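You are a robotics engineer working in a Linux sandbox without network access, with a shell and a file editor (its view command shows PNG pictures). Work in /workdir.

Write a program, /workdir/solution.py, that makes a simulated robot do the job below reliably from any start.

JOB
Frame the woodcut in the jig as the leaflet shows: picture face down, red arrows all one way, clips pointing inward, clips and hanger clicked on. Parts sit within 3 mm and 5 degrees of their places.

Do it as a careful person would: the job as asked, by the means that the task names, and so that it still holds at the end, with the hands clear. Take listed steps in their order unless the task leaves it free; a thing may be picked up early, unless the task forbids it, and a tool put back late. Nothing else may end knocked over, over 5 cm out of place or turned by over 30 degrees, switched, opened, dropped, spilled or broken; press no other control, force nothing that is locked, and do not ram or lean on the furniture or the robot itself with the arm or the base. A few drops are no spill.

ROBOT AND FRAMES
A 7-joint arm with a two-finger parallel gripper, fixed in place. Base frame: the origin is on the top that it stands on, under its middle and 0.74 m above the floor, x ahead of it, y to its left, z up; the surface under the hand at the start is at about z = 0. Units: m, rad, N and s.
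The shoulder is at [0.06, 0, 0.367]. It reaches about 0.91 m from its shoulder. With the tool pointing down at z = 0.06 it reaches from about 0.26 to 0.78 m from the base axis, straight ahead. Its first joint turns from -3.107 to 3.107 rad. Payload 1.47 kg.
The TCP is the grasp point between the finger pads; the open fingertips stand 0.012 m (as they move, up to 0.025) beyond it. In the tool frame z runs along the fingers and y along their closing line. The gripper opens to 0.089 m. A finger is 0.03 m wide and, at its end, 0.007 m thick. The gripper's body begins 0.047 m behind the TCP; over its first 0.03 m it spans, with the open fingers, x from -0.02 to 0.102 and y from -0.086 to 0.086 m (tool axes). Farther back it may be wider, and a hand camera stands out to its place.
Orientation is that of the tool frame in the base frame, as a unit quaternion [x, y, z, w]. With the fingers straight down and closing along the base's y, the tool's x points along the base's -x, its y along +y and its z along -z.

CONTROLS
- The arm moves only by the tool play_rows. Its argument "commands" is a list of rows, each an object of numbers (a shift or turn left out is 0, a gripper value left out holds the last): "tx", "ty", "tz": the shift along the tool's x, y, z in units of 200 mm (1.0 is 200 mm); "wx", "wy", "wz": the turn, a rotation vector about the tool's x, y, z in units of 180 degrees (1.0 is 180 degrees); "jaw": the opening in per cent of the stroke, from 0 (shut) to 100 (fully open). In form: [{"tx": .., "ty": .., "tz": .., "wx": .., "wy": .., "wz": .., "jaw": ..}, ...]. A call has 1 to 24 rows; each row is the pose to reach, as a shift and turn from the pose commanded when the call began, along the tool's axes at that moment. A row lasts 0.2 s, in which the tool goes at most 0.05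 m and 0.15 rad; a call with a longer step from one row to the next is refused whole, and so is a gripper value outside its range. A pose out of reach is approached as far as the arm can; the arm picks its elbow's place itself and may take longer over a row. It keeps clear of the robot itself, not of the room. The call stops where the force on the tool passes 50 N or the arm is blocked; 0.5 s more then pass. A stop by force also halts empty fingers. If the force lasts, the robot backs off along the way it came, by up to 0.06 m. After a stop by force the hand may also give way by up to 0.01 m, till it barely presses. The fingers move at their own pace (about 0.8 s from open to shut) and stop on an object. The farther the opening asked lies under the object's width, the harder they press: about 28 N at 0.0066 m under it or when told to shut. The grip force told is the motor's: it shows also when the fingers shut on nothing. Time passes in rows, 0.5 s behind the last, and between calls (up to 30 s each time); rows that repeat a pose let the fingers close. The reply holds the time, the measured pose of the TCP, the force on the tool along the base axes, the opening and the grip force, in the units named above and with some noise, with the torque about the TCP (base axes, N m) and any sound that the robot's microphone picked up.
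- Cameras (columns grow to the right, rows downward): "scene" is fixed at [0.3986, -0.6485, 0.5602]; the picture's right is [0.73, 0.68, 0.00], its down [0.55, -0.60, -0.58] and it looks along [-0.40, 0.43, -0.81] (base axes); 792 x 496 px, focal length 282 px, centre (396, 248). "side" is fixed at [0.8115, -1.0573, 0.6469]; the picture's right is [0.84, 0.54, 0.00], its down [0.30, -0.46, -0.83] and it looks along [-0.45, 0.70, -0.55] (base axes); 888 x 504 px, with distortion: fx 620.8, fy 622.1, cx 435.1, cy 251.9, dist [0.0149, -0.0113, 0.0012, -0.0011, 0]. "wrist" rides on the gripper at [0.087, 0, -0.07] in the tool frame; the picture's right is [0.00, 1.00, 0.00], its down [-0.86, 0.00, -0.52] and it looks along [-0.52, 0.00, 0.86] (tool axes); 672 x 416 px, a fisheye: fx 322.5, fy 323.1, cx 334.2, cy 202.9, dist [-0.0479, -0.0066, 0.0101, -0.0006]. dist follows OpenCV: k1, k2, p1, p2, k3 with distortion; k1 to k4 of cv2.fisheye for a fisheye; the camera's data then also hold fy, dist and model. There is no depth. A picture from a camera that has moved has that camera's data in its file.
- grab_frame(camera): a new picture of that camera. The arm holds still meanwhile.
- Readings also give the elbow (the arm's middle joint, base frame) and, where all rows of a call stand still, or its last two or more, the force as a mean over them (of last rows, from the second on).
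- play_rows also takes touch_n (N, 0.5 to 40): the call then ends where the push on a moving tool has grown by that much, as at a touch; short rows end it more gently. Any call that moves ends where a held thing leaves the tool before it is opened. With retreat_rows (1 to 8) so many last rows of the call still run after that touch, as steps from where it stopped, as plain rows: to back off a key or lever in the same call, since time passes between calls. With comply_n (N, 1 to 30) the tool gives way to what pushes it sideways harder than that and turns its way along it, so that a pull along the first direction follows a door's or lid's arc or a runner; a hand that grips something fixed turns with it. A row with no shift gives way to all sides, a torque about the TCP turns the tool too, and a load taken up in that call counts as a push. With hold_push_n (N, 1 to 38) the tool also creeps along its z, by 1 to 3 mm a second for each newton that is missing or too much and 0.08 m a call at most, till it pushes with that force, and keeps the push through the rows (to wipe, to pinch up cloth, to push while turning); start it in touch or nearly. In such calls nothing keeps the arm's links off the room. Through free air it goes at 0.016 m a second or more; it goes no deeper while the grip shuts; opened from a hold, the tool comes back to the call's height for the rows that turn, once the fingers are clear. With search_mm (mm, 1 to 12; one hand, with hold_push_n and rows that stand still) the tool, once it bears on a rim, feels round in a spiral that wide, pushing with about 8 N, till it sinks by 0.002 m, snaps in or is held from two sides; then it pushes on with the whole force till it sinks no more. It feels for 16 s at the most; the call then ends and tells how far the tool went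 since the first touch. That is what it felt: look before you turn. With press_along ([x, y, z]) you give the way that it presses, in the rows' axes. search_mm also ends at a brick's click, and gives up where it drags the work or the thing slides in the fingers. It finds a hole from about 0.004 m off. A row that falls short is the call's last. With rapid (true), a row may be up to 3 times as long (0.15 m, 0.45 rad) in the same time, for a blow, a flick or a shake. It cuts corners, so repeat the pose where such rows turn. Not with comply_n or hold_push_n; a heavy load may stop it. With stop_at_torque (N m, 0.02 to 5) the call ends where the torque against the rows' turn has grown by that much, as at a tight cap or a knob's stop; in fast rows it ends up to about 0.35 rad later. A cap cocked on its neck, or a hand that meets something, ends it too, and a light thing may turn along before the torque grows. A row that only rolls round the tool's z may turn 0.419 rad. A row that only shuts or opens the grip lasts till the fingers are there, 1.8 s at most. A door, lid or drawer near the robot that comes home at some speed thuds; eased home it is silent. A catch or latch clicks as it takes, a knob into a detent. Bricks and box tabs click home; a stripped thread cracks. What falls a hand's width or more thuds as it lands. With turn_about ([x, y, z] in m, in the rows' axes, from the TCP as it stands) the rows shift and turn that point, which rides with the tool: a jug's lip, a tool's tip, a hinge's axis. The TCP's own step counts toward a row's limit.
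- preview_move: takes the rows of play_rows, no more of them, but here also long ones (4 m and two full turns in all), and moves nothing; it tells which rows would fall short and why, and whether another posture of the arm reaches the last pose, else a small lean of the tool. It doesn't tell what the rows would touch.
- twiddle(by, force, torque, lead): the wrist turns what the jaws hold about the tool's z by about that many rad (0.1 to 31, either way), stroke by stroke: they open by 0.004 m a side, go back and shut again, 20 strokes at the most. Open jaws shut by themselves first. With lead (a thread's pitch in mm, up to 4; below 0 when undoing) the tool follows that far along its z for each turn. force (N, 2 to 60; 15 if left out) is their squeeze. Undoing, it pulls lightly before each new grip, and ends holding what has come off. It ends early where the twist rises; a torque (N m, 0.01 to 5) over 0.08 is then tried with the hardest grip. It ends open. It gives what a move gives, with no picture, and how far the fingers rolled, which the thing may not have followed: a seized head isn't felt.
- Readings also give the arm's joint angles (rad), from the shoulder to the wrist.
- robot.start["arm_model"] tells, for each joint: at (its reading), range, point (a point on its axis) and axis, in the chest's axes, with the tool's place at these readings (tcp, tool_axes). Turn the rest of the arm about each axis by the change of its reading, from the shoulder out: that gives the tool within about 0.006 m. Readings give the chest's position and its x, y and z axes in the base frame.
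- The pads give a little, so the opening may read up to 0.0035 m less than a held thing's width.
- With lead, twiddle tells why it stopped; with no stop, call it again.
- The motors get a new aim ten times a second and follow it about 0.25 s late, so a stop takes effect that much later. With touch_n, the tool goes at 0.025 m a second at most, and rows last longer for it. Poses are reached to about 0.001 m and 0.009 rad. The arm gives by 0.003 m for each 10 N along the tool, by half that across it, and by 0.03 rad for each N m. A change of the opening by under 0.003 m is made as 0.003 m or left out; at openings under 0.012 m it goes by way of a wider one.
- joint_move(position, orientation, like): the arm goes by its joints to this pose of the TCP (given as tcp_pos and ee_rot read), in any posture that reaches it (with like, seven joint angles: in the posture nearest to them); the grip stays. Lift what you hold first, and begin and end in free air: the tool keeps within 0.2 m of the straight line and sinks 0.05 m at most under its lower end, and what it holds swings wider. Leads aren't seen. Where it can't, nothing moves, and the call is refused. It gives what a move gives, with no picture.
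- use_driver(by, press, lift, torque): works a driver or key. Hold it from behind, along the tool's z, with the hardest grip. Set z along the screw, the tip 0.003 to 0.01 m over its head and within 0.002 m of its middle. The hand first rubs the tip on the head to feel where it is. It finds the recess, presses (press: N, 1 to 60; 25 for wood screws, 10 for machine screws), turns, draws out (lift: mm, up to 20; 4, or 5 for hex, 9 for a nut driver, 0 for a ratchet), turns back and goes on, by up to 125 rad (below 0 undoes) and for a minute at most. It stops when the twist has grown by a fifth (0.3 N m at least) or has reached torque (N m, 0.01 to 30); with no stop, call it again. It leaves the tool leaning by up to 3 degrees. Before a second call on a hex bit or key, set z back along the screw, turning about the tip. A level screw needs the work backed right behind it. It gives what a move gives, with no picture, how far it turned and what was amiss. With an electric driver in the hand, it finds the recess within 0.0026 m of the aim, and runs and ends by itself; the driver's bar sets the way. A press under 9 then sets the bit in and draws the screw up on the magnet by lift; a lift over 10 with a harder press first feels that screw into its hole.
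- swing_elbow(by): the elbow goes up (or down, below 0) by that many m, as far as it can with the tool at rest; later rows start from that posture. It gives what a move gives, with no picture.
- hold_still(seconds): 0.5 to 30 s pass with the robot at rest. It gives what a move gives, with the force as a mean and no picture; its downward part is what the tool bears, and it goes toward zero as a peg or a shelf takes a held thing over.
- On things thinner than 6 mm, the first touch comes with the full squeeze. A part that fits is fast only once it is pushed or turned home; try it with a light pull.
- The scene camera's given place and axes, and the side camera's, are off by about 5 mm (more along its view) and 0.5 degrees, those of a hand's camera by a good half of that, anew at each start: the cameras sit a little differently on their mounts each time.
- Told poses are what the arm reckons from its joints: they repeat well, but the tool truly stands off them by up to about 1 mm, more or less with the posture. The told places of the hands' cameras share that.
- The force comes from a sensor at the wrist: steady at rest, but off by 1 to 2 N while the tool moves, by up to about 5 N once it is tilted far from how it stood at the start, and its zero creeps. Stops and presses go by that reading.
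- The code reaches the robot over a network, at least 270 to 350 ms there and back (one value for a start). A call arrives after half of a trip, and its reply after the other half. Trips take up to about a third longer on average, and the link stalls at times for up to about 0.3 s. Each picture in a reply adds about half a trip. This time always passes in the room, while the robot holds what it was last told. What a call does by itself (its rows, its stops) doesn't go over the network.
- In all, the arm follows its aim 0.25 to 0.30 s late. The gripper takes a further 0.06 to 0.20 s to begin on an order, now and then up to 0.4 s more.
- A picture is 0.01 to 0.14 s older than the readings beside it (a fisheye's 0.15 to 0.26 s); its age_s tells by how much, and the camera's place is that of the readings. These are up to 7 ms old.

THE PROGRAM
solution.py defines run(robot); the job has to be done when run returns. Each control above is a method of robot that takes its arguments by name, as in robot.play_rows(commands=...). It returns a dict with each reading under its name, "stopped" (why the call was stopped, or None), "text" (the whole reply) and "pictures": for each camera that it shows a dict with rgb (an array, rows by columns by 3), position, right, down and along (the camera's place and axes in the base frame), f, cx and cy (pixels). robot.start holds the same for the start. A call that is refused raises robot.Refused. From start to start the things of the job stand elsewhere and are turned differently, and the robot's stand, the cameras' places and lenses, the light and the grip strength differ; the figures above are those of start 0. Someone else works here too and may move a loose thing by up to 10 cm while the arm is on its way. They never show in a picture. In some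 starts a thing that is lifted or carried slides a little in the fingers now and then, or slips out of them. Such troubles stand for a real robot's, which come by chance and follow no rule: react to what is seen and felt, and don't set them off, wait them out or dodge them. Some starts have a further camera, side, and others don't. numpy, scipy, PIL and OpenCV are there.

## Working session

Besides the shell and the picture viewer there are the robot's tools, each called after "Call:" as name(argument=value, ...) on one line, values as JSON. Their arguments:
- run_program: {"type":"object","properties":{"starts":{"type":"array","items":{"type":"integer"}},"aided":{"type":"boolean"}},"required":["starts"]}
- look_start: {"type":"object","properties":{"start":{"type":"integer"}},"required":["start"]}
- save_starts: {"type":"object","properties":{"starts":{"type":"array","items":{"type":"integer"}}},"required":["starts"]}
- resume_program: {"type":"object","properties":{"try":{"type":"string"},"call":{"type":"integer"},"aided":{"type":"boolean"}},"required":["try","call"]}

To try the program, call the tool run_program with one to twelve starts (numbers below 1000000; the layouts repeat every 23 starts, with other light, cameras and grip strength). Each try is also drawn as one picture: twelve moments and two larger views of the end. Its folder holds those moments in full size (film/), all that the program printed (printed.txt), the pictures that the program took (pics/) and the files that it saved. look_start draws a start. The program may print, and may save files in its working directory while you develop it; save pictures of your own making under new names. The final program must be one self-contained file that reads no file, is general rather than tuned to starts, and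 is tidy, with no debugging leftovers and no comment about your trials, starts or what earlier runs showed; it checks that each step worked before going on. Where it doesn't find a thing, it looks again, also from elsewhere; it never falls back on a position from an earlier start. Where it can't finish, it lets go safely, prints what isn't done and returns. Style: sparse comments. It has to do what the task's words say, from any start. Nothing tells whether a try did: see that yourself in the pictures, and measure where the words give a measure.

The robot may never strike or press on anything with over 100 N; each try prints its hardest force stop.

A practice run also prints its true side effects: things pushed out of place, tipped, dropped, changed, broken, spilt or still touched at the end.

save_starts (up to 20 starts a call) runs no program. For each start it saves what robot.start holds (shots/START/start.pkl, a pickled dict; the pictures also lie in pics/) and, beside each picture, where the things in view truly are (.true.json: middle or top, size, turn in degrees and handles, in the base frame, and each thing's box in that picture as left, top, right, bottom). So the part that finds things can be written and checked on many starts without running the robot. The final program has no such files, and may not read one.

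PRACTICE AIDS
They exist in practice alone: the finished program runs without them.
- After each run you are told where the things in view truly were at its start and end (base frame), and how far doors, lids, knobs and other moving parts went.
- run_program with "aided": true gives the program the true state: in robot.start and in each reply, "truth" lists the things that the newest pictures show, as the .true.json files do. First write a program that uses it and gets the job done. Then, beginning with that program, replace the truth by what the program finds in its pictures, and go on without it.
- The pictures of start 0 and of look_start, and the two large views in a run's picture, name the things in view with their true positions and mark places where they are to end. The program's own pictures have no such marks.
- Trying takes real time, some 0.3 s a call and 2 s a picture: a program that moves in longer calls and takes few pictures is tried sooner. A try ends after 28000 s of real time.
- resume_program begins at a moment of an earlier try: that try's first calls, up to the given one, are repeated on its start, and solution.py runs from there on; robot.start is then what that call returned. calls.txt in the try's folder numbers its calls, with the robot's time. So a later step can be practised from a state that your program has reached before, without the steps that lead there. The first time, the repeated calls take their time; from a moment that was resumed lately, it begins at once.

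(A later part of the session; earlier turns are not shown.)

View /workdir/v/a.png

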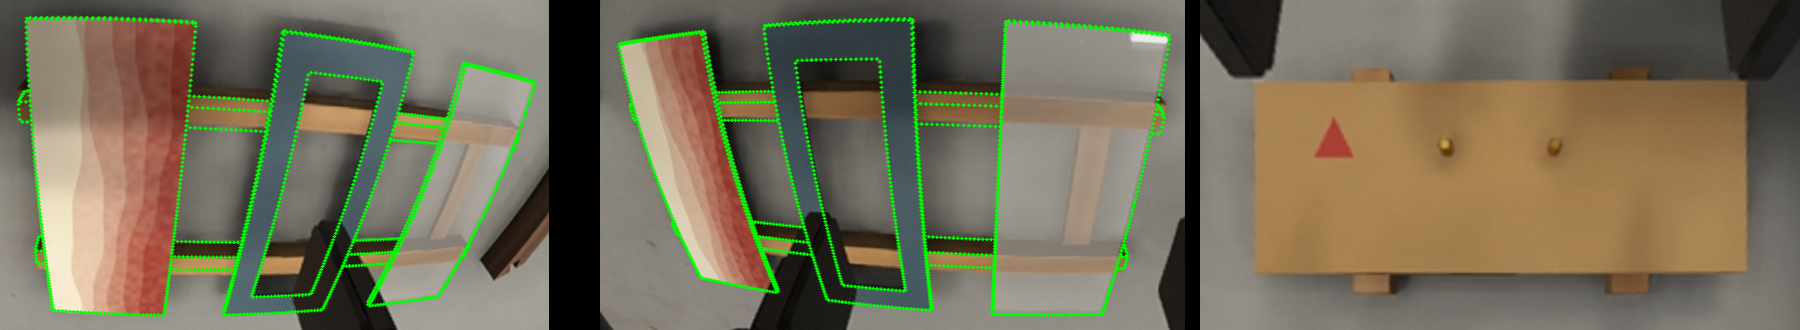

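View /workdir/v/b.png

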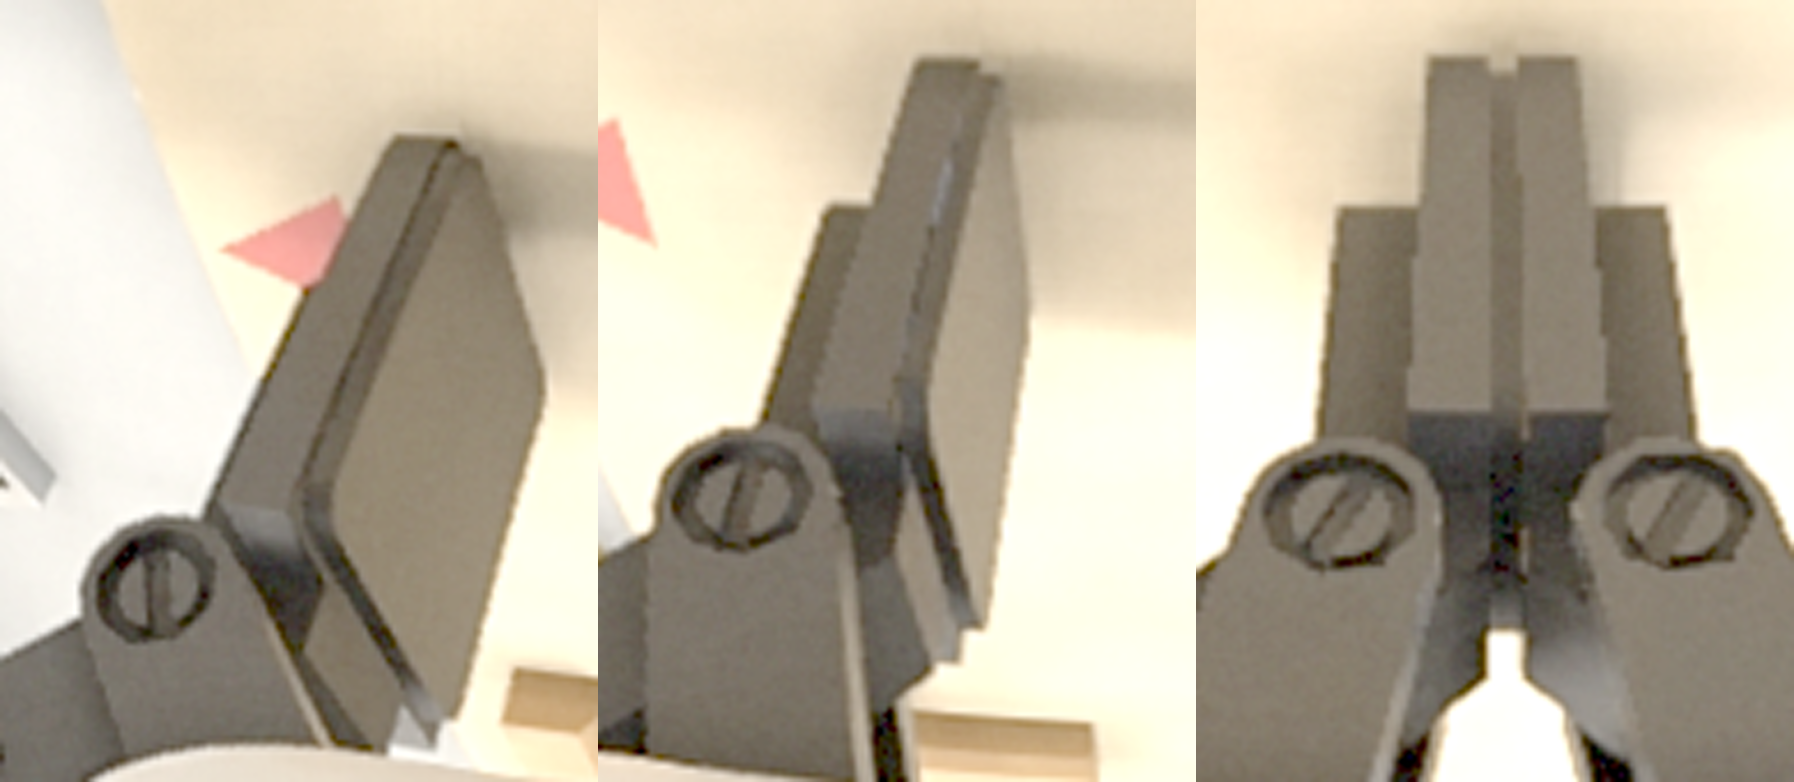

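```bash
cd /workdir; ls -la . dev runs v | head -120; cat dev/geo.py; cat dev/vis.py
```

```text
.:
total 36
drwxr-xr-x  8 agent agent 4096 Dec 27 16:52 .
drwxr-xr-x 22 root  root  4096 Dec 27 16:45 ..
drwxr-xr-x  3 agent agent 4096 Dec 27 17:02 dev
drwxr-xr-x  2 agent agent 4096 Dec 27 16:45 pics
drwxr-xr-x  4 agent agent 4096 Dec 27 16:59 runs
drwxr-xr-x 28 agent agent 4096 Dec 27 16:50 shots
-rw-r--r--  1 agent agent 1584 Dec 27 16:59 solution.py
drwxr-xr-x  3 agent agent 4096 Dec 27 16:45 start0
drwxr-xr-x  2 agent agent 4096 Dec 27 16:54 v

dev:
total 72
drwxr-xr-x 3 agent agent 4096 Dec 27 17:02 .
drwxr-xr-x 8 agent agent 4096 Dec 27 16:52 ..
drwxr-xr-x 2 agent agent 4096 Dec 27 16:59 __pycache__
-rw-r--r-- 1 agent agent 4527 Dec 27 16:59 exp_common.py
-rw-r--r-- 1 agent agent 2630 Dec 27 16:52 geo.py
-rw-r--r-- 1 agent agent 2617 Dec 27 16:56 m1.py
-rw-r--r-- 1 agent agent 1593 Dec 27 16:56 m2.py
-rw-r--r-- 1 agent agent 1074 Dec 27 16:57 m3.py
-rw-r--r-- 1 agent agent 1039 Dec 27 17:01 m4.py
-rw-r--r-- 1 agent agent 1400 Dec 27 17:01 m5.py
-rw-r--r-- 1 agent agent  870 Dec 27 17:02 m6.py
-rw-r--r-- 1 agent agent  546 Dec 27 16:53 sheet.py
-rw-r--r-- 1 agent agent 9216 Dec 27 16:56 vis.py
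-rw-r--r-- 1 agent agent  344 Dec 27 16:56 x003.npy
-rw-r--r-- 1 agent agent  344 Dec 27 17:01 x004.npy

runs:
total 16
drwxr-xr-x 4 agent agent 4096 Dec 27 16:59 .
drwxr-xr-x 8 agent agent 4096 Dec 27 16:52 ..
drwxr-xr-x 4 agent agent 4096 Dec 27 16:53 003_start0
drwxr-xr-x 4 agent agent 4096 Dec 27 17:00 004_start0

v:
total 18244
drwxr-xr-x 2 agent agent    4096 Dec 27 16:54 .
drwxr-xr-x 8 agent agent    4096 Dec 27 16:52 ..
-rw-r--r-- 1 agent agent  639868 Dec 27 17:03 a.png
-rw-r--r-- 1 agent agent 1131865 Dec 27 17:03 b.png
-rw-r--r-- 1 agent agent  975921 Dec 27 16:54 c.png
-rw-r--r-- 1 agent agent 2701125 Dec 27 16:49 side0.png
-rw-r--r-- 1 agent agent 2466986 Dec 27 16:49 side1.png
-rw-r--r-- 1 agent agent 2715263 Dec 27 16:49 side2.png
-rw-r--r-- 1 agent agent 2641639 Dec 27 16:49 side3.png
-rw-r--r-- 1 agent agent 2610202 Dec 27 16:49 side4.png
-rw-r--r-- 1 agent agent 2770395 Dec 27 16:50 side5.png
import numpy as np, cv2, pickle, json
def axes(p): return np.array([p['right'],p['down'],p['along']],float)
def project(p,X):
    X=np.asarray(X,float); c=(X-np.asarray(p['position']))@axes(p).T
    fy=p.get('fy',p['f'])
    if p.get('model')=='fisheye':
        r=np.hypot(c[...,0],c[...,1])+1e-12; th=np.arctan2(r,c[...,2]); k=p['dist']
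        d=th*(1+k[0]*th**2+k[1]*th**4+k[2]*th**6+k[3]*th**8)/r
        x,y=c[...,0]*d,c[...,1]*d
    else:
        x,y=c[...,0]/c[...,2],c[...,1]/c[...,2]
        if 'dist' in p:
            k1,k2,p1,p2,k3=p['dist']; r2=x*x+y*y; g=1+k1*r2+k2*r2*r2+k3*r2**3
            x,y=x*g+2*p1*x*y+p2*(r2+2*x*x),y*g+p1*(r2+2*y*y)+2*p2*x*y
    return np.stack([x*p['f']+p['cx'],y*fy+p['cy']],-1)
def ray(p,uv):
    uv=np.asarray(uv,float); x=(uv[...,0]-p['cx'])/p['f']; y=(uv[...,1]-p['cy'])/p.get('fy',p['f'])
    if p.get('model')=='fisheye':
        d=np.hypot(x,y)+1e-12; th=d.copy(); k=p['dist']
        for _ in range(20): th=d/(1+k[0]*th**2+k[1]*th**4+k[2]*th**6+k[3]*th**8)
        c=np.stack([x/d*np.sin(th),y/d*np.sin(th),np.cos(th)],-1)
    else:
        if 'dist' in p:
            k1,k2,p1,p2,k3=p['dist']; x0,y0=x,y
            for _ in range(10):
                r2=x*x+y*y; g=1+k1*r2+k2*r2*r2+k3*r2**3
                x,y=(x0-2*p1*x*y-p2*(r2+2*x*x))/g,(y0-p1*(r2+2*y*y)-2*p2*x*y)/g
        c=np.stack([x,y,np.ones_like(x)],-1); c/=np.linalg.norm(c,axis=-1,keepdims=True)
    return c@axes(p)
def onplane(p,uv,z=0):
    d=ray(p,uv); o=np.asarray(p['position']); return o+d*((z-o[2])/d[...,2])[...,None]
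def tri(obs):
    A=np.zeros((3,3)); b=np.zeros(3)
    for p,uv in obs:
        d=ray(p,uv); M=np.eye(3)-np.outer(d,d); A+=M; b+=M@np.asarray(p['position'])
    return np.linalg.solve(A,b)
def ortho(p,cx,cy,w,h,z=0,res=0.001,yaw=0):
    u=(np.arange(int(w/res))+.5)*res-w/2; v=h/2-(np.arange(int(h/res))+.5)*res
    U,V=np.meshgrid(u,v); c,s=np.cos(yaw),np.sin(yaw)
    X=np.stack([cx+c*U-s*V,cy+s*U+c*V,np.full_like(U,z)],-1)
    m=project(p,X).astype(np.float32)
    m[((X-np.asarray(p['position']))@np.asarray(p['along']))<0]=-10
    return cv2.remap(p['rgb'],m[...,0],m[...,1],cv2.INTER_CUBIC)
def start(s): return pickle.load(open(f'/workdir/shots/{s}/start.pkl','rb'))
def truth(s):
    T={}
    for c in ['scene','side','wrist']:
        for t in json.load(open(f'/workdir/shots/{s}/pics/000_{c}.true.json'))['things']: T[(t['name'],tuple(t['centre']))]=t
    return list(T.values())
def load(path):
    p=json.load(open(path[:-4]+'.json')); p['rgb']=cv2.imread(path)[...,::-1].copy(); return p
def save(n,a): cv2.imwrite(n,np.ascontiguousarray(a[...,::-1]) if a.ndim==3 else a)
import numpy as np, cv2
from scipy.spatial.transform import Rotation as Rot
MM = 0.001

def pose(x=0.0, y=0.0, z=0.0, yaw=0.0):
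    c, s = np.cos(yaw), np.sin(yaw)
    return np.array([[c, -s, 0, x], [s, c, 0, y], [0, 0, 1, z], [0, 0, 0, 1.0]])

def screw(v):
    T = np.eye(4)
    T[:3, :3] = cv2.Rodrigues(np.array(v[3:], float))[0]
    T[:3, 3] = v[:3]
    return T

def apply(T, p):
    return np.asarray(p, float) @ T[:3, :3].T + T[:3, 3]

inv = np.linalg.inv

def heading(T):
    return np.arctan2(T[1, 0], T[0, 0])

def box(x0, x1, y0, y1):
    return [(x0, y0), (x1, y0), (x1, y1), (x0, y1)]

def disc(x, y, r, n=20):
    return [(x + r * np.cos(a), y + r * np.sin(a)) for a in np.arange(n) * 2 * np.pi / n]

def in_polygon(poly, p):
    a, b = poly, np.roll(poly, -1, 0)
    x, y = p[..., 0, None], p[..., 1, None]
    cross = ((a[:, 1] > y) != (b[:, 1] > y)) & (x < a[:, 0] + (y - a[:, 1]) * (b[:, 0] - a[:, 0]) / (b[:, 1] - a[:, 1] + 1e-15))
    return cross.sum(-1) % 2 == 1

class View:
    def __init__(self, pic, mount=np.eye(4)):
        self.pic = pic
        self.told = np.eye(4)
        self.told[:3, :3] = Rot.from_matrix(np.array([pic['right'], pic['down'], pic['along']], float).T).as_matrix()
        self.told[:3, 3] = pic['position']
        self.T = self.told @ mount
        self.f = np.array([pic['f'], pic.get('fy', pic['f'])])
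        self.c = np.array([pic['cx'], pic['cy']])
        self.rgb = np.asarray(pic['rgb'], np.float32)
        self.valid = np.ones(self.rgb.shape[:2], np.uint8)

    def image_of(self, c):
        r = np.hypot(c[..., 0], c[..., 1]) + 1e-12
        th = np.arctan2(r, c[..., 2]); k = self.pic['dist']; t2 = th * th
        d = th * (1 + t2 * (k[0] + t2 * (k[1] + t2 * (k[2] + t2 * k[3])))) / r
        return c[..., :2] * d[..., None] * self.f + self.c

    def project(self, p):
        return self.image_of(apply(inv(self.T), p))

    def sample(self, uv, img=None):
        uv = np.asarray(uv, np.float32)
        img = self.rgb if img is None else img
        flat = uv.reshape(-1, uv.shape[-2], 2)
        out = cv2.remap(img, flat, None, cv2.INTER_CUBIC if img.dtype == np.float32 else cv2.INTER_NEAREST)
        return out.reshape(uv.shape[:-1] + img.shape[2:])

class Shape:
    def __init__(self, prisms, marks=(), step=2.0, like=None, keep_flat=False):
        self.prisms = [(np.array(p[0], float) * MM, p[1] * MM, p[2] * MM) for p in prisms]
        seg, sides = [], []
        for (poly, z0, z1), given in zip(self.prisms, prisms):
            foot = np.array(given[3], float) * MM if len(given) > 3 else poly
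            nxt, prv = np.roll(poly, -1, 0), np.roll(poly, 1, 0)
            for a, b, o, fa, fb in zip(poly, nxt, prv, foot, np.roll(foot, -1, 0)):
                seg += [((*a, z1), (*b, z1)), ((*fa, z0), (*fb, z0)), ((*fa, z0), (*a, z1))]
                u, v = (b - a) / np.linalg.norm(b - a), (a - o) / np.linalg.norm(a - o)
                sides += [np.zeros(4), np.zeros(4), np.r_[u, v] * (u @ v > 0.9)]
        for poly, z in marks:
            poly = np.array(poly, float) * MM
            for a, b in zip(poly, np.roll(poly, -1, 0)):
                seg.append(((*a, z * MM), (*b, z * MM))); sides.append(np.full(4, np.nan))
        seg, sides = np.array(seg), np.array(sides)
        d = seg[:, 1] - seg[:, 0]; length = np.linalg.norm(d, axis=1)
        if like is None:
            n = np.maximum(1, (length / (step * MM)).astype(int))
            self.i = np.repeat(np.arange(len(seg)), n)
            self.t = np.concatenate([(np.arange(k) + 0.5) / k for k in n])
        else:
            self.i, self.t = like.i, like.t
        self.pts = seg[self.i, 0] + d[self.i] * self.t[:, None]
        self.tan = (d / length[:, None])[self.i]
        self.sides = sides[self.i]
        if like is None:
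            u = np.where(np.abs(self.tan[:, 2:]) > 0.5, [1.0, 0, 0], [0, 0, 1.0]); v = np.cross(self.tan, u)
            a = (np.arange(16) + 0.5) * np.pi / 8
            ring = self.pts[:, None] + 0.1 * MM * (np.cos(a)[:, None] * u[:, None] + np.sin(a)[:, None] * v[:, None])
            filled = self.contains(ring).sum(1)
            keep = (filled < 16) & ((filled != 8) | np.any(self.sides != 0, 1) | keep_flat)
            self.i, self.t, self.pts, self.tan, self.sides = (x[keep] for x in (self.i, self.t, self.pts, self.tan, self.sides))
        self.sides = np.nan_to_num(self.sides)

    def contains(self, p):
        hit = np.zeros(p.shape[:-1], bool)
        for poly, z0, z1 in self.prisms:
            hit |= (p[..., 2] > z0) & (p[..., 2] < z1) & in_polygon(poly, p)
        return hit

    def hides(self, pts, eye):
        d = eye - pts
        pts = pts + d * (0.3 * MM / np.linalg.norm(d, axis=1))[:, None]
        hit = np.zeros(len(pts), bool)
        for poly, z0, z1 in self.prisms:
            ta, tb = (z0 - pts[:, 2]) / (d[:, 2] + 1e-12), (z1 - pts[:, 2]) / (d[:, 2] + 1e-12)
            lo, hi = np.clip(np.minimum(ta, tb), 0, 1), np.clip(np.maximum(ta, tb), 0, 1)
            k = np.flatnonzero((hi > lo) & ~hit)
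            if not len(k): continue
            p, e = pts[k, :2] + d[k, :2] * lo[k, None], d[k, :2] * (hi - lo)[k, None]
            g = np.roll(poly, -1, 0) - poly; w = poly - p[:, None]
            den = e[:, None, 0] * g[:, 1] - e[:, None, 1] * g[:, 0] + 1e-18
            s = (w[..., 0] * g[:, 1] - w[..., 1] * g[:, 0]) / den
            t = (w[..., 0] * e[:, None, 1] - w[..., 1] * e[:, None, 0]) / den
            hit[k] = ((s > 0) & (s < 1) & (t >= 0) & (t <= 1)).any(1) | in_polygon(poly, p)
        return hit

    def seen_from(self, eye):
        d = (eye - self.pts)[:, :2]; s = self.sides
        limb = (s[:, 0] * d[:, 1] - s[:, 1] * d[:, 0]) * (s[:, 2] * d[:, 1] - s[:, 3] * d[:, 0]) <= 0
        return limb & ~self.hides(self.pts, eye)

def find_edges(view, uv, normal, reach):
    s = np.arange(-reach - 1, reach + 1.01, 0.5)
    along = normal[:, ::-1] * [1, -1]
    line = uv[:, None] + s[:, None] * normal[:, None]
    prof = sum(view.sample(line + k * along[:, None]) for k in (-0.8, 0, 0.8)) / 3
    prof = np.sqrt(np.maximum(prof, 0) + 10) * 22
    g = np.linalg.norm(prof[:, 2:] - prof[:, :-2], axis=2) / np.sqrt(3)
    mid = g[:, 1:-1]; s = s[2:-2]
    peak = (mid >= g[:, :-2]) & (mid >= g[:, 2:])
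    k = np.argmax(peak * np.minimum(mid, 25) ** 0.7 * np.exp(-0.5 * (s / (0.6 * reach)) ** 2), 1)
    r = np.arange(len(uv))
    a, b, c = g[r, k], g[r, k + 1], g[r, k + 2]
    off = s[k] + 0.25 * (a - c) / np.minimum(a - 2 * b + c, -1e-6)
    return off, b * peak[r, k] * view.sample(line, view.valid).min(1)

def devfit(items, x0, sigma, reaches=(8, 6, 4, 3, 2, 2, 1.5, 1.5), verbose=False):
    """items: list of (view, fn) with fn(x, like) -> (shape, T camera<-shape)"""
    x = np.array(x0, float); sigma = np.array(sigma, float); free = np.flatnonzero(sigma > 0)
    for reach in reaches:
        J, R, W = [], [], []
        for view, fn in items:
            sh, T = fn(x, None)
            k = sh.seen_from(inv(T)[:3, 3])
            uv = view.image_of(apply(T, sh.pts[k]))
            if not len(uv): continue
            t = view.image_of(apply(T, sh.pts[k] + 0.2 * MM * sh.tan[k])) - uv
            n = t[:, ::-1] * [1, -1] / (np.linalg.norm(t, axis=1, keepdims=True) + 1e-12)
            off, st = find_edges(view, uv, n, reach)
            cols = []
            for j in free:
                y = x.copy(); y[j] += sigma[j] * 1e-3
                s2, T2 = fn(y, sh)
                cols.append(((view.image_of(apply(T2, s2.pts[k])) - uv) * n).sum(1) * 1e3)
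            J.append(np.array(cols).T); R.append(off); W.append(np.clip((st - 3) / 12, 0, 1))
        sizes = [len(r) for r in R]
        J, R, W = np.vstack(J), np.concatenate(R), np.concatenate(W)
        d = np.zeros(len(free)); prior = (x - x0)[free] / sigma[free]
        for it in range(8):
            w = W / (1 + ((R - J @ d) / (reach * (0.5 if it < 2 else 0.2))) ** 2) ** 2 / 0.5 ** 2
            H = J.T @ (J * w[:, None]) + np.eye(len(free))
            d = np.linalg.solve(H, J.T @ (w * R) - prior)
        x[free] += d * sigma[free]
    e = R - J @ d
    sd = np.zeros(len(x)); sd[free] = np.sqrt(np.diag(inv(H))) * sigma[free]
    if verbose:
        o = 0
        for s in sizes:
            g = W[o:o + s] > 0.3
            print('  n', g.sum(), 'med', np.median(np.abs(e[o:o + s][g])).round(2) if g.any() else None, end=';'); o += s
        print()
    return x, sd

def overlay(view, shape, T, scale=4, pad=12, size=None):
    k = shape.seen_from(inv(T)[:3, 3]); uv = view.image_of(apply(T, shape.pts[k]))
    h, w = view.rgb.shape[:2]
    lo = np.clip(uv.min(0) - pad, 0, [w - 20, h - 20]).astype(int); hi = np.clip(uv.max(0) + pad, 20, [w, h]).astype(int)
    if size: scale = min(size[0] / (hi[0] - lo[0]), size[1] / (hi[1] - lo[1]))
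    a = cv2.resize(view.rgb[lo[1]:hi[1], lo[0]:hi[0]], None, fx=scale, fy=scale, interpolation=cv2.INTER_CUBIC).clip(0, 255).astype(np.uint8)
    for p in (uv - lo + 0.5) * scale - 0.5: cv2.circle(a, tuple(np.round(p * 16).astype(int).tolist()), 18, (0, 255, 0), -1, cv2.LINE_AA, 4)
    if size:
        o = np.zeros((size[1], size[0], 3), np.uint8); a = a[:size[1], :size[0]]; o[:a.shape[0], :a.shape[1]] = a; a = o
    return a
```

```bash
cd /workdir; cat dev/exp_common.py; cat dev/m1.py; cat solution.py
```

```text
import sys; sys.path.insert(0,'/workdir/dev')
from vis import *
import pickle
np.set_printoptions(precision=4,suppress=True,linewidth=170)
def tool(x,y,z,yaw,tilt=0.0):
    T=np.eye(4); T[:3,:3]=Rot.from_euler('ZY',[yaw,-tilt],degrees=True).as_matrix()@np.diag([-1.0,1,-1]); T[:3,3]=x,y,z; return T
class Chain:
    def __init__(self,s):
        m=s['arm_model']; C=np.array(s['chest axes']).T; o=np.array(s['chest position'])
        self.at=np.array(m['at']); self.lo,self.hi=np.array(m['range']).T
        self.p=np.array(m['point'])@C.T+o; a=np.array(m['axis'])@C.T; self.a=a/np.linalg.norm(a,axis=1,keepdims=True)
        self.T=np.eye(4); self.T[:3,:3]=Rot.from_matrix(C@np.array(m['tool_axes']).T).as_matrix(); self.T[:3,3]=C@m['tcp']+o
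        self.K=np.array([np.cross(np.eye(3),v) for v in self.a])
    def links(self,q):
        d=(np.asarray(q)-self.at)[...,None,None]
        R=np.eye(3)+np.sin(d)*self.K+(1-np.cos(d))*(self.K@self.K)
        G=np.zeros(R.shape[:-2]+(4,4)); G[...,:3,:3]=R; G[...,:3,3]=self.p-(R@self.p[...,None])[...,0]; G[...,3,3]=1
        for i in range(1,7): G[...,i,:,:]=G[...,i-1,:,:]@G[...,i,:,:]
        return G
    def fk(self,q): return self.links(q)[...,6,:,:]@self.T
    def ik(self,T,q,n=40,w=np.array([1,1,.15,1,1,1,1])):
        q=np.array(q,float)
        for _ in range(n):
            G=self.links(q); E=G[...,6,:,:]@self.T
            a=(G[...,:3,:3]@self.a[...,None])[...,0]; p=(G[...,:3,:3]@self.p[...,None])[...,0]+G[...,:3,3]
            J=np.concatenate([np.cross(a,E[...,None,:3,3]-p),0.3*a],-1)
            e=np.concatenate([T[...,:3,3]-E[...,:3,3],0.3*Rot.from_matrix(T[...,:3,:3]@E[...,:3,:3].swapaxes(-1,-2)).as_rotvec()],-1)
            free=w*np.where((q<=self.lo+0.08)|(q>=self.hi-0.08),0.01,1)
            J=J*free[...,None]
            d=free*(J@np.linalg.solve(J.swapaxes(-1,-2)@J+1e-5*np.eye(6),e[...,None]))[...,0]
            q=np.clip(q+d/np.maximum(1,np.abs(d).max(-1,keepdims=True)/0.4),self.lo+0.08,self.hi-0.08)
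        return q,np.linalg.norm(e,axis=-1)
    def natural(self,T):
        az=np.arctan2(T[1,3],T[0,3]-0.06)
        seeds=np.array([[az,0.5,0,2,0,0.65,s] for s in (-2,0,2)])
        q,e=self.ik(np.tile(T,(3,1,1)),seeds)
        c=e*1e4+np.abs(q[:,2])+np.abs(q[:,4]); return q[np.argmin(c)],e[np.argmin(c)]
class Arm:
    def __init__(self,robot):
        self.robot=robot; self.r=robot.start; self.log=[]
        self.chain=Chain(robot.start if 'arm_model' in robot.start else pickle.load(open('/workdir/shots/0/start.pkl','rb')))
    @property
    def T(self):
        T=np.eye(4); T[:3,:3]=Rot.from_quat(self.r['ee_rot']).as_matrix(); T[:3,3]=self.r['tcp_pos']; return T
    def say(self,tag):
        r=self.r; print(tag,r['t'],r['tcp_pos'],r['ee_rot'],'F',r['contact_force'],'M',r['ft_torque'],'o',r['opening'],r['grip_force'],r['stopped'],{k:v for k,v in r.items() if k not in ('stopped','text','t','tcp_pos','ee_rot','contact_force','ft_torque','opening','grip_force','joint angles','elbow',"joints allow a turn about the tool's z of",'chest position','chest axes','truth','pictures','arm_model')})
    def rows(self,rows,**k): self.r=self.robot.play_rows(commands=rows,**k); return self.r
    def go(self,T,step=0.04,jaw=None,**k):
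        while True:
            D=inv(self.T)@T; w=Rot.from_matrix(D[:3,:3]).as_rotvec(); t=D[:3,3]
            n=int(max(np.linalg.norm(t)/step,np.linalg.norm(w)/0.14))+1
            rows=[dict(zip(('tx','ty','tz','wx','wy','wz'),(np.r_[t/0.2,w/np.pi]*(i+1)/n).tolist())) for i in range(min(n,24))]
            if jaw is not None:
                for r in rows: r['jaw']=jaw
            self.rows(rows,**k)
            if n<=24 or self.r['stopped']: return self.r
    def fine(self,T,n=3,tol=0.00025):
        for i in range(n):
            self.go(T)
            if np.linalg.norm(self.T[:3,3]-T[:3,3])<tol: break
    def jump(self,T):
        q,e=self.chain.natural(T)
        self.r=self.robot.joint_move(position=T[:3,3].tolist(),orientation=Rot.from_matrix(T[:3,:3]).as_quat().tolist(),like=q.tolist())
        print('  jump',q.round(2),round(e,5),self.r['joint angles'])
    def jaw(self,mm): return self.rows([{'jaw':float(np.clip(mm/88.7*100,0,100))}])
    def pic(self,tag,cam='wrist'):
        g=self.robot.grab_frame(camera=cam)
        self.log.append((tag,{k:v for k,v in self.r.items() if k!='pictures'},g['pictures'][cam],g.get('truth')))
        return g['pictures'][cam]
    def done(self): pickle.dump(self.log,open('log.pkl','wb'))
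def up(T,dz): T=T.copy(); T[2,3]+=dz; return T
from vis import *
import geo,glob
np.set_printoptions(precision=2,suppress=True,linewidth=160)
F=sorted(glob.glob('../runs/003_start0/pics/*wrist.png'))[1:]
V=[View(geo.load(f)) for f in F]
fm=np.median(np.array([v.rgb for v in V]),0)
mx=np.max(np.array([v.rgb.mean(2) for v in V]),0)
valid=cv2.erode((mx>75).astype(np.uint8),np.ones((7,7),np.uint8)); valid[368:]=0
for v in V: v.valid=valid
def jig(d,like=None):
    L,W,H,ix,iy,w,h,a0,a1,b0,sx,sy,sr,t0,t1,tw,sl=d
    P=[(box(-L,L,-W,W),0,H)]; M=[([(-tw,t0),(tw,t0),(0,t1)],H)]
    for i in (1,-1):
        for j in (1,-1):
            P+=[(np.array(box(ix+sl,ix+w,b0,iy+w))*[i,j],H,H+h,np.array(box(ix,ix+w,b0,iy+w))*[i,j]),(np.array(box(a0,a1,iy+sl,iy+w))*[i,j],H,H+h,np.array(box(a0,a1,iy,iy+w))*[i,j])]
            M+=[(disc(i*sx,j*sy,sr,12),H+0.2)]
    return Shape(P,M,3,like,True)
def rail(d,like=None):
    L,w,lip,H,hl,hp,c,wa,wb,dp,pr,py,ph=d   # origin: middle of the top's width, +y inward
    s=np.sqrt(.5); o=np.array([L-c,-w/2+c]); u=np.array([-s,s]); n=np.array([-s,-s])
    half=[(L,-w/2),o-u*wa,o-u*wb+n*dp,o+u*wb+n*dp,o+u*wa,(L-w,w/2)]
    top=np.vstack([half,np.array(half[::-1])*[-1,1]])
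    P=[([(L,-w/2),(L-w-lip,w/2+lip),(-L+w+lip,w/2+lip),(-L,-w/2)],0,hl),([(L,-w/2),(L-w,w/2),(-L+w,w/2),(-L,-w/2)],0,hp),(top,hp,H),(disc(0,py,pr,12),H,H+ph)]
    return Shape(P,(),1.5,like)
def key(d,like=None):
    L,a,b,H=d
    return Shape([([(L,-b),(L,b),(0,a),(-L,b),(-L,-b),(0,-a)],0,H)],(),0.7,like)
def clip(d,like=None):
    r,H,rh,L,w0,w1,t=d
    return Shape([(disc(0,0,r,24),0,H),([(0,-w0),(L,-w1),(L,w1),(0,w0)],0,t)],[(disc(0,0,rh,12),H)],1,like)
def back(d,like=None):
    L,W,z0,z1,px,py,pr,ph,ax,t0,t1,tw=d
    return Shape([(box(-L,L,-W,W),z0,z1),(disc(px,py,pr,12),z1,z1+ph),(disc(-px,py,pr,12),z1,z1+ph)],[([(ax-tw,t0),(ax+tw,t0),(ax,t1)],z1)],1.5,like)
if __name__=='__main__':
    d0=[125,80,9,97.5,52.5,12,9,69.5,97.5,24.5,117.5,72.3,4,61,76.5,8,1]
    x0=np.r_[np.zeros(6),0.299,-0.379,0,np.pi/2,d0]
    def item(v): return (v,lambda x,like:(jig(x[10:],like),inv(v.told@screw(x[:6]))@pose(*x[6:10])))
    its=[item(V[i]) for i in (0,1,8,9,10,13,14,15,24,25)]
    x,sd=devfit(its,x0,np.r_[[.003]*3,[.006]*3,.005,.005,.00001,.02,np.zeros(17)],reaches=(14,10,8,6,4,3),verbose=True)
    print(x[:10]*1000)
    x,sd=devfit(its,x,np.r_[[.003]*3,[.006]*3,.005,.005,.00001,.02,np.ones(17)*2],reaches=(4,3,2,2,1.5),verbose=True)
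    print(x[:10]*1000,sd[:10]*1000); print(x[10:],sd[10:]); np.save('x003.npy',x)
    geo.save('../v/a.png',np.vstack([np.hstack([overlay(v,*fn(x,None),size=(900,560)) for v,fn in its[k:k+2]]) for k in (0,2)]))
import sys; sys.path.insert(0,'/workdir/dev')
from exp_common import *
def run(robot):
    a=Arm(robot); x,y=0.299,-0.379
    try:
        a.jump(tool(x,y,0.2,-90)); a.say('j'); a.pic('c'); a.pic('c')
        for z in (0.14,0.07):
            for yaw in ((-90,-180,90,0) if z>0.1 else (0,90,-180,-90)):
                T=tool(x,y,z,yaw); a.go(T); print(a.r['joint angles'],(a.T[:3,3]-T[:3,3])*1000); a.pic('c')
                if yaw==90: a.pic('c')
        T=a.T
        for k in range(6):
            a.rows([{'tx':0.001}]); print('step',(a.T[:3,3]-T[:3,3])*1000,a.r['contact_force'])
        for k in range(6):
            a.rows([{'tx':-0.001}]); print('step',(a.T[:3,3]-T[:3,3])*1000,a.r['contact_force'])
        for k in range(3):
            a.r=robot.hold_still(seconds=0.5); print('still',(a.T[:3,3]-T[:3,3])*1000,a.r['contact_force'])
        T=tool(x,y,0.045,-90)
        for k in range(4):
            a.go(T); print('fine',(a.T[:3,3]-T[:3,3])*1000,a.r['ee_rot'])
        for j in (100,85,70,50,28,14,0):
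            a.rows([{'jaw':j}]); a.say(f'jaw{j}')
            a.go(up(T,-0.03),step=0.002,touch_n=3); a.say('touch')
            a.r=robot.hold_still(seconds=0.5); a.say('hold'); a.pic(f'touch{j}')
            a.rows([{'tz':0.005}]); a.say('+1mm')
            a.go(T); a.say('up')
        print(a.r['text'])
        a.jaw(30); a.go(tool(x,y,0.1,-90)); 
        for t in (20,40,60,75):
            a.go(tool(x,y-0.05,0.11,-90,t)); a.say(f'tilt{t}'); print(a.r['joint angles']); a.pic('tilt')
        a.pic('side','side'); a.pic('scene','scene')
    finally: a.done()
```

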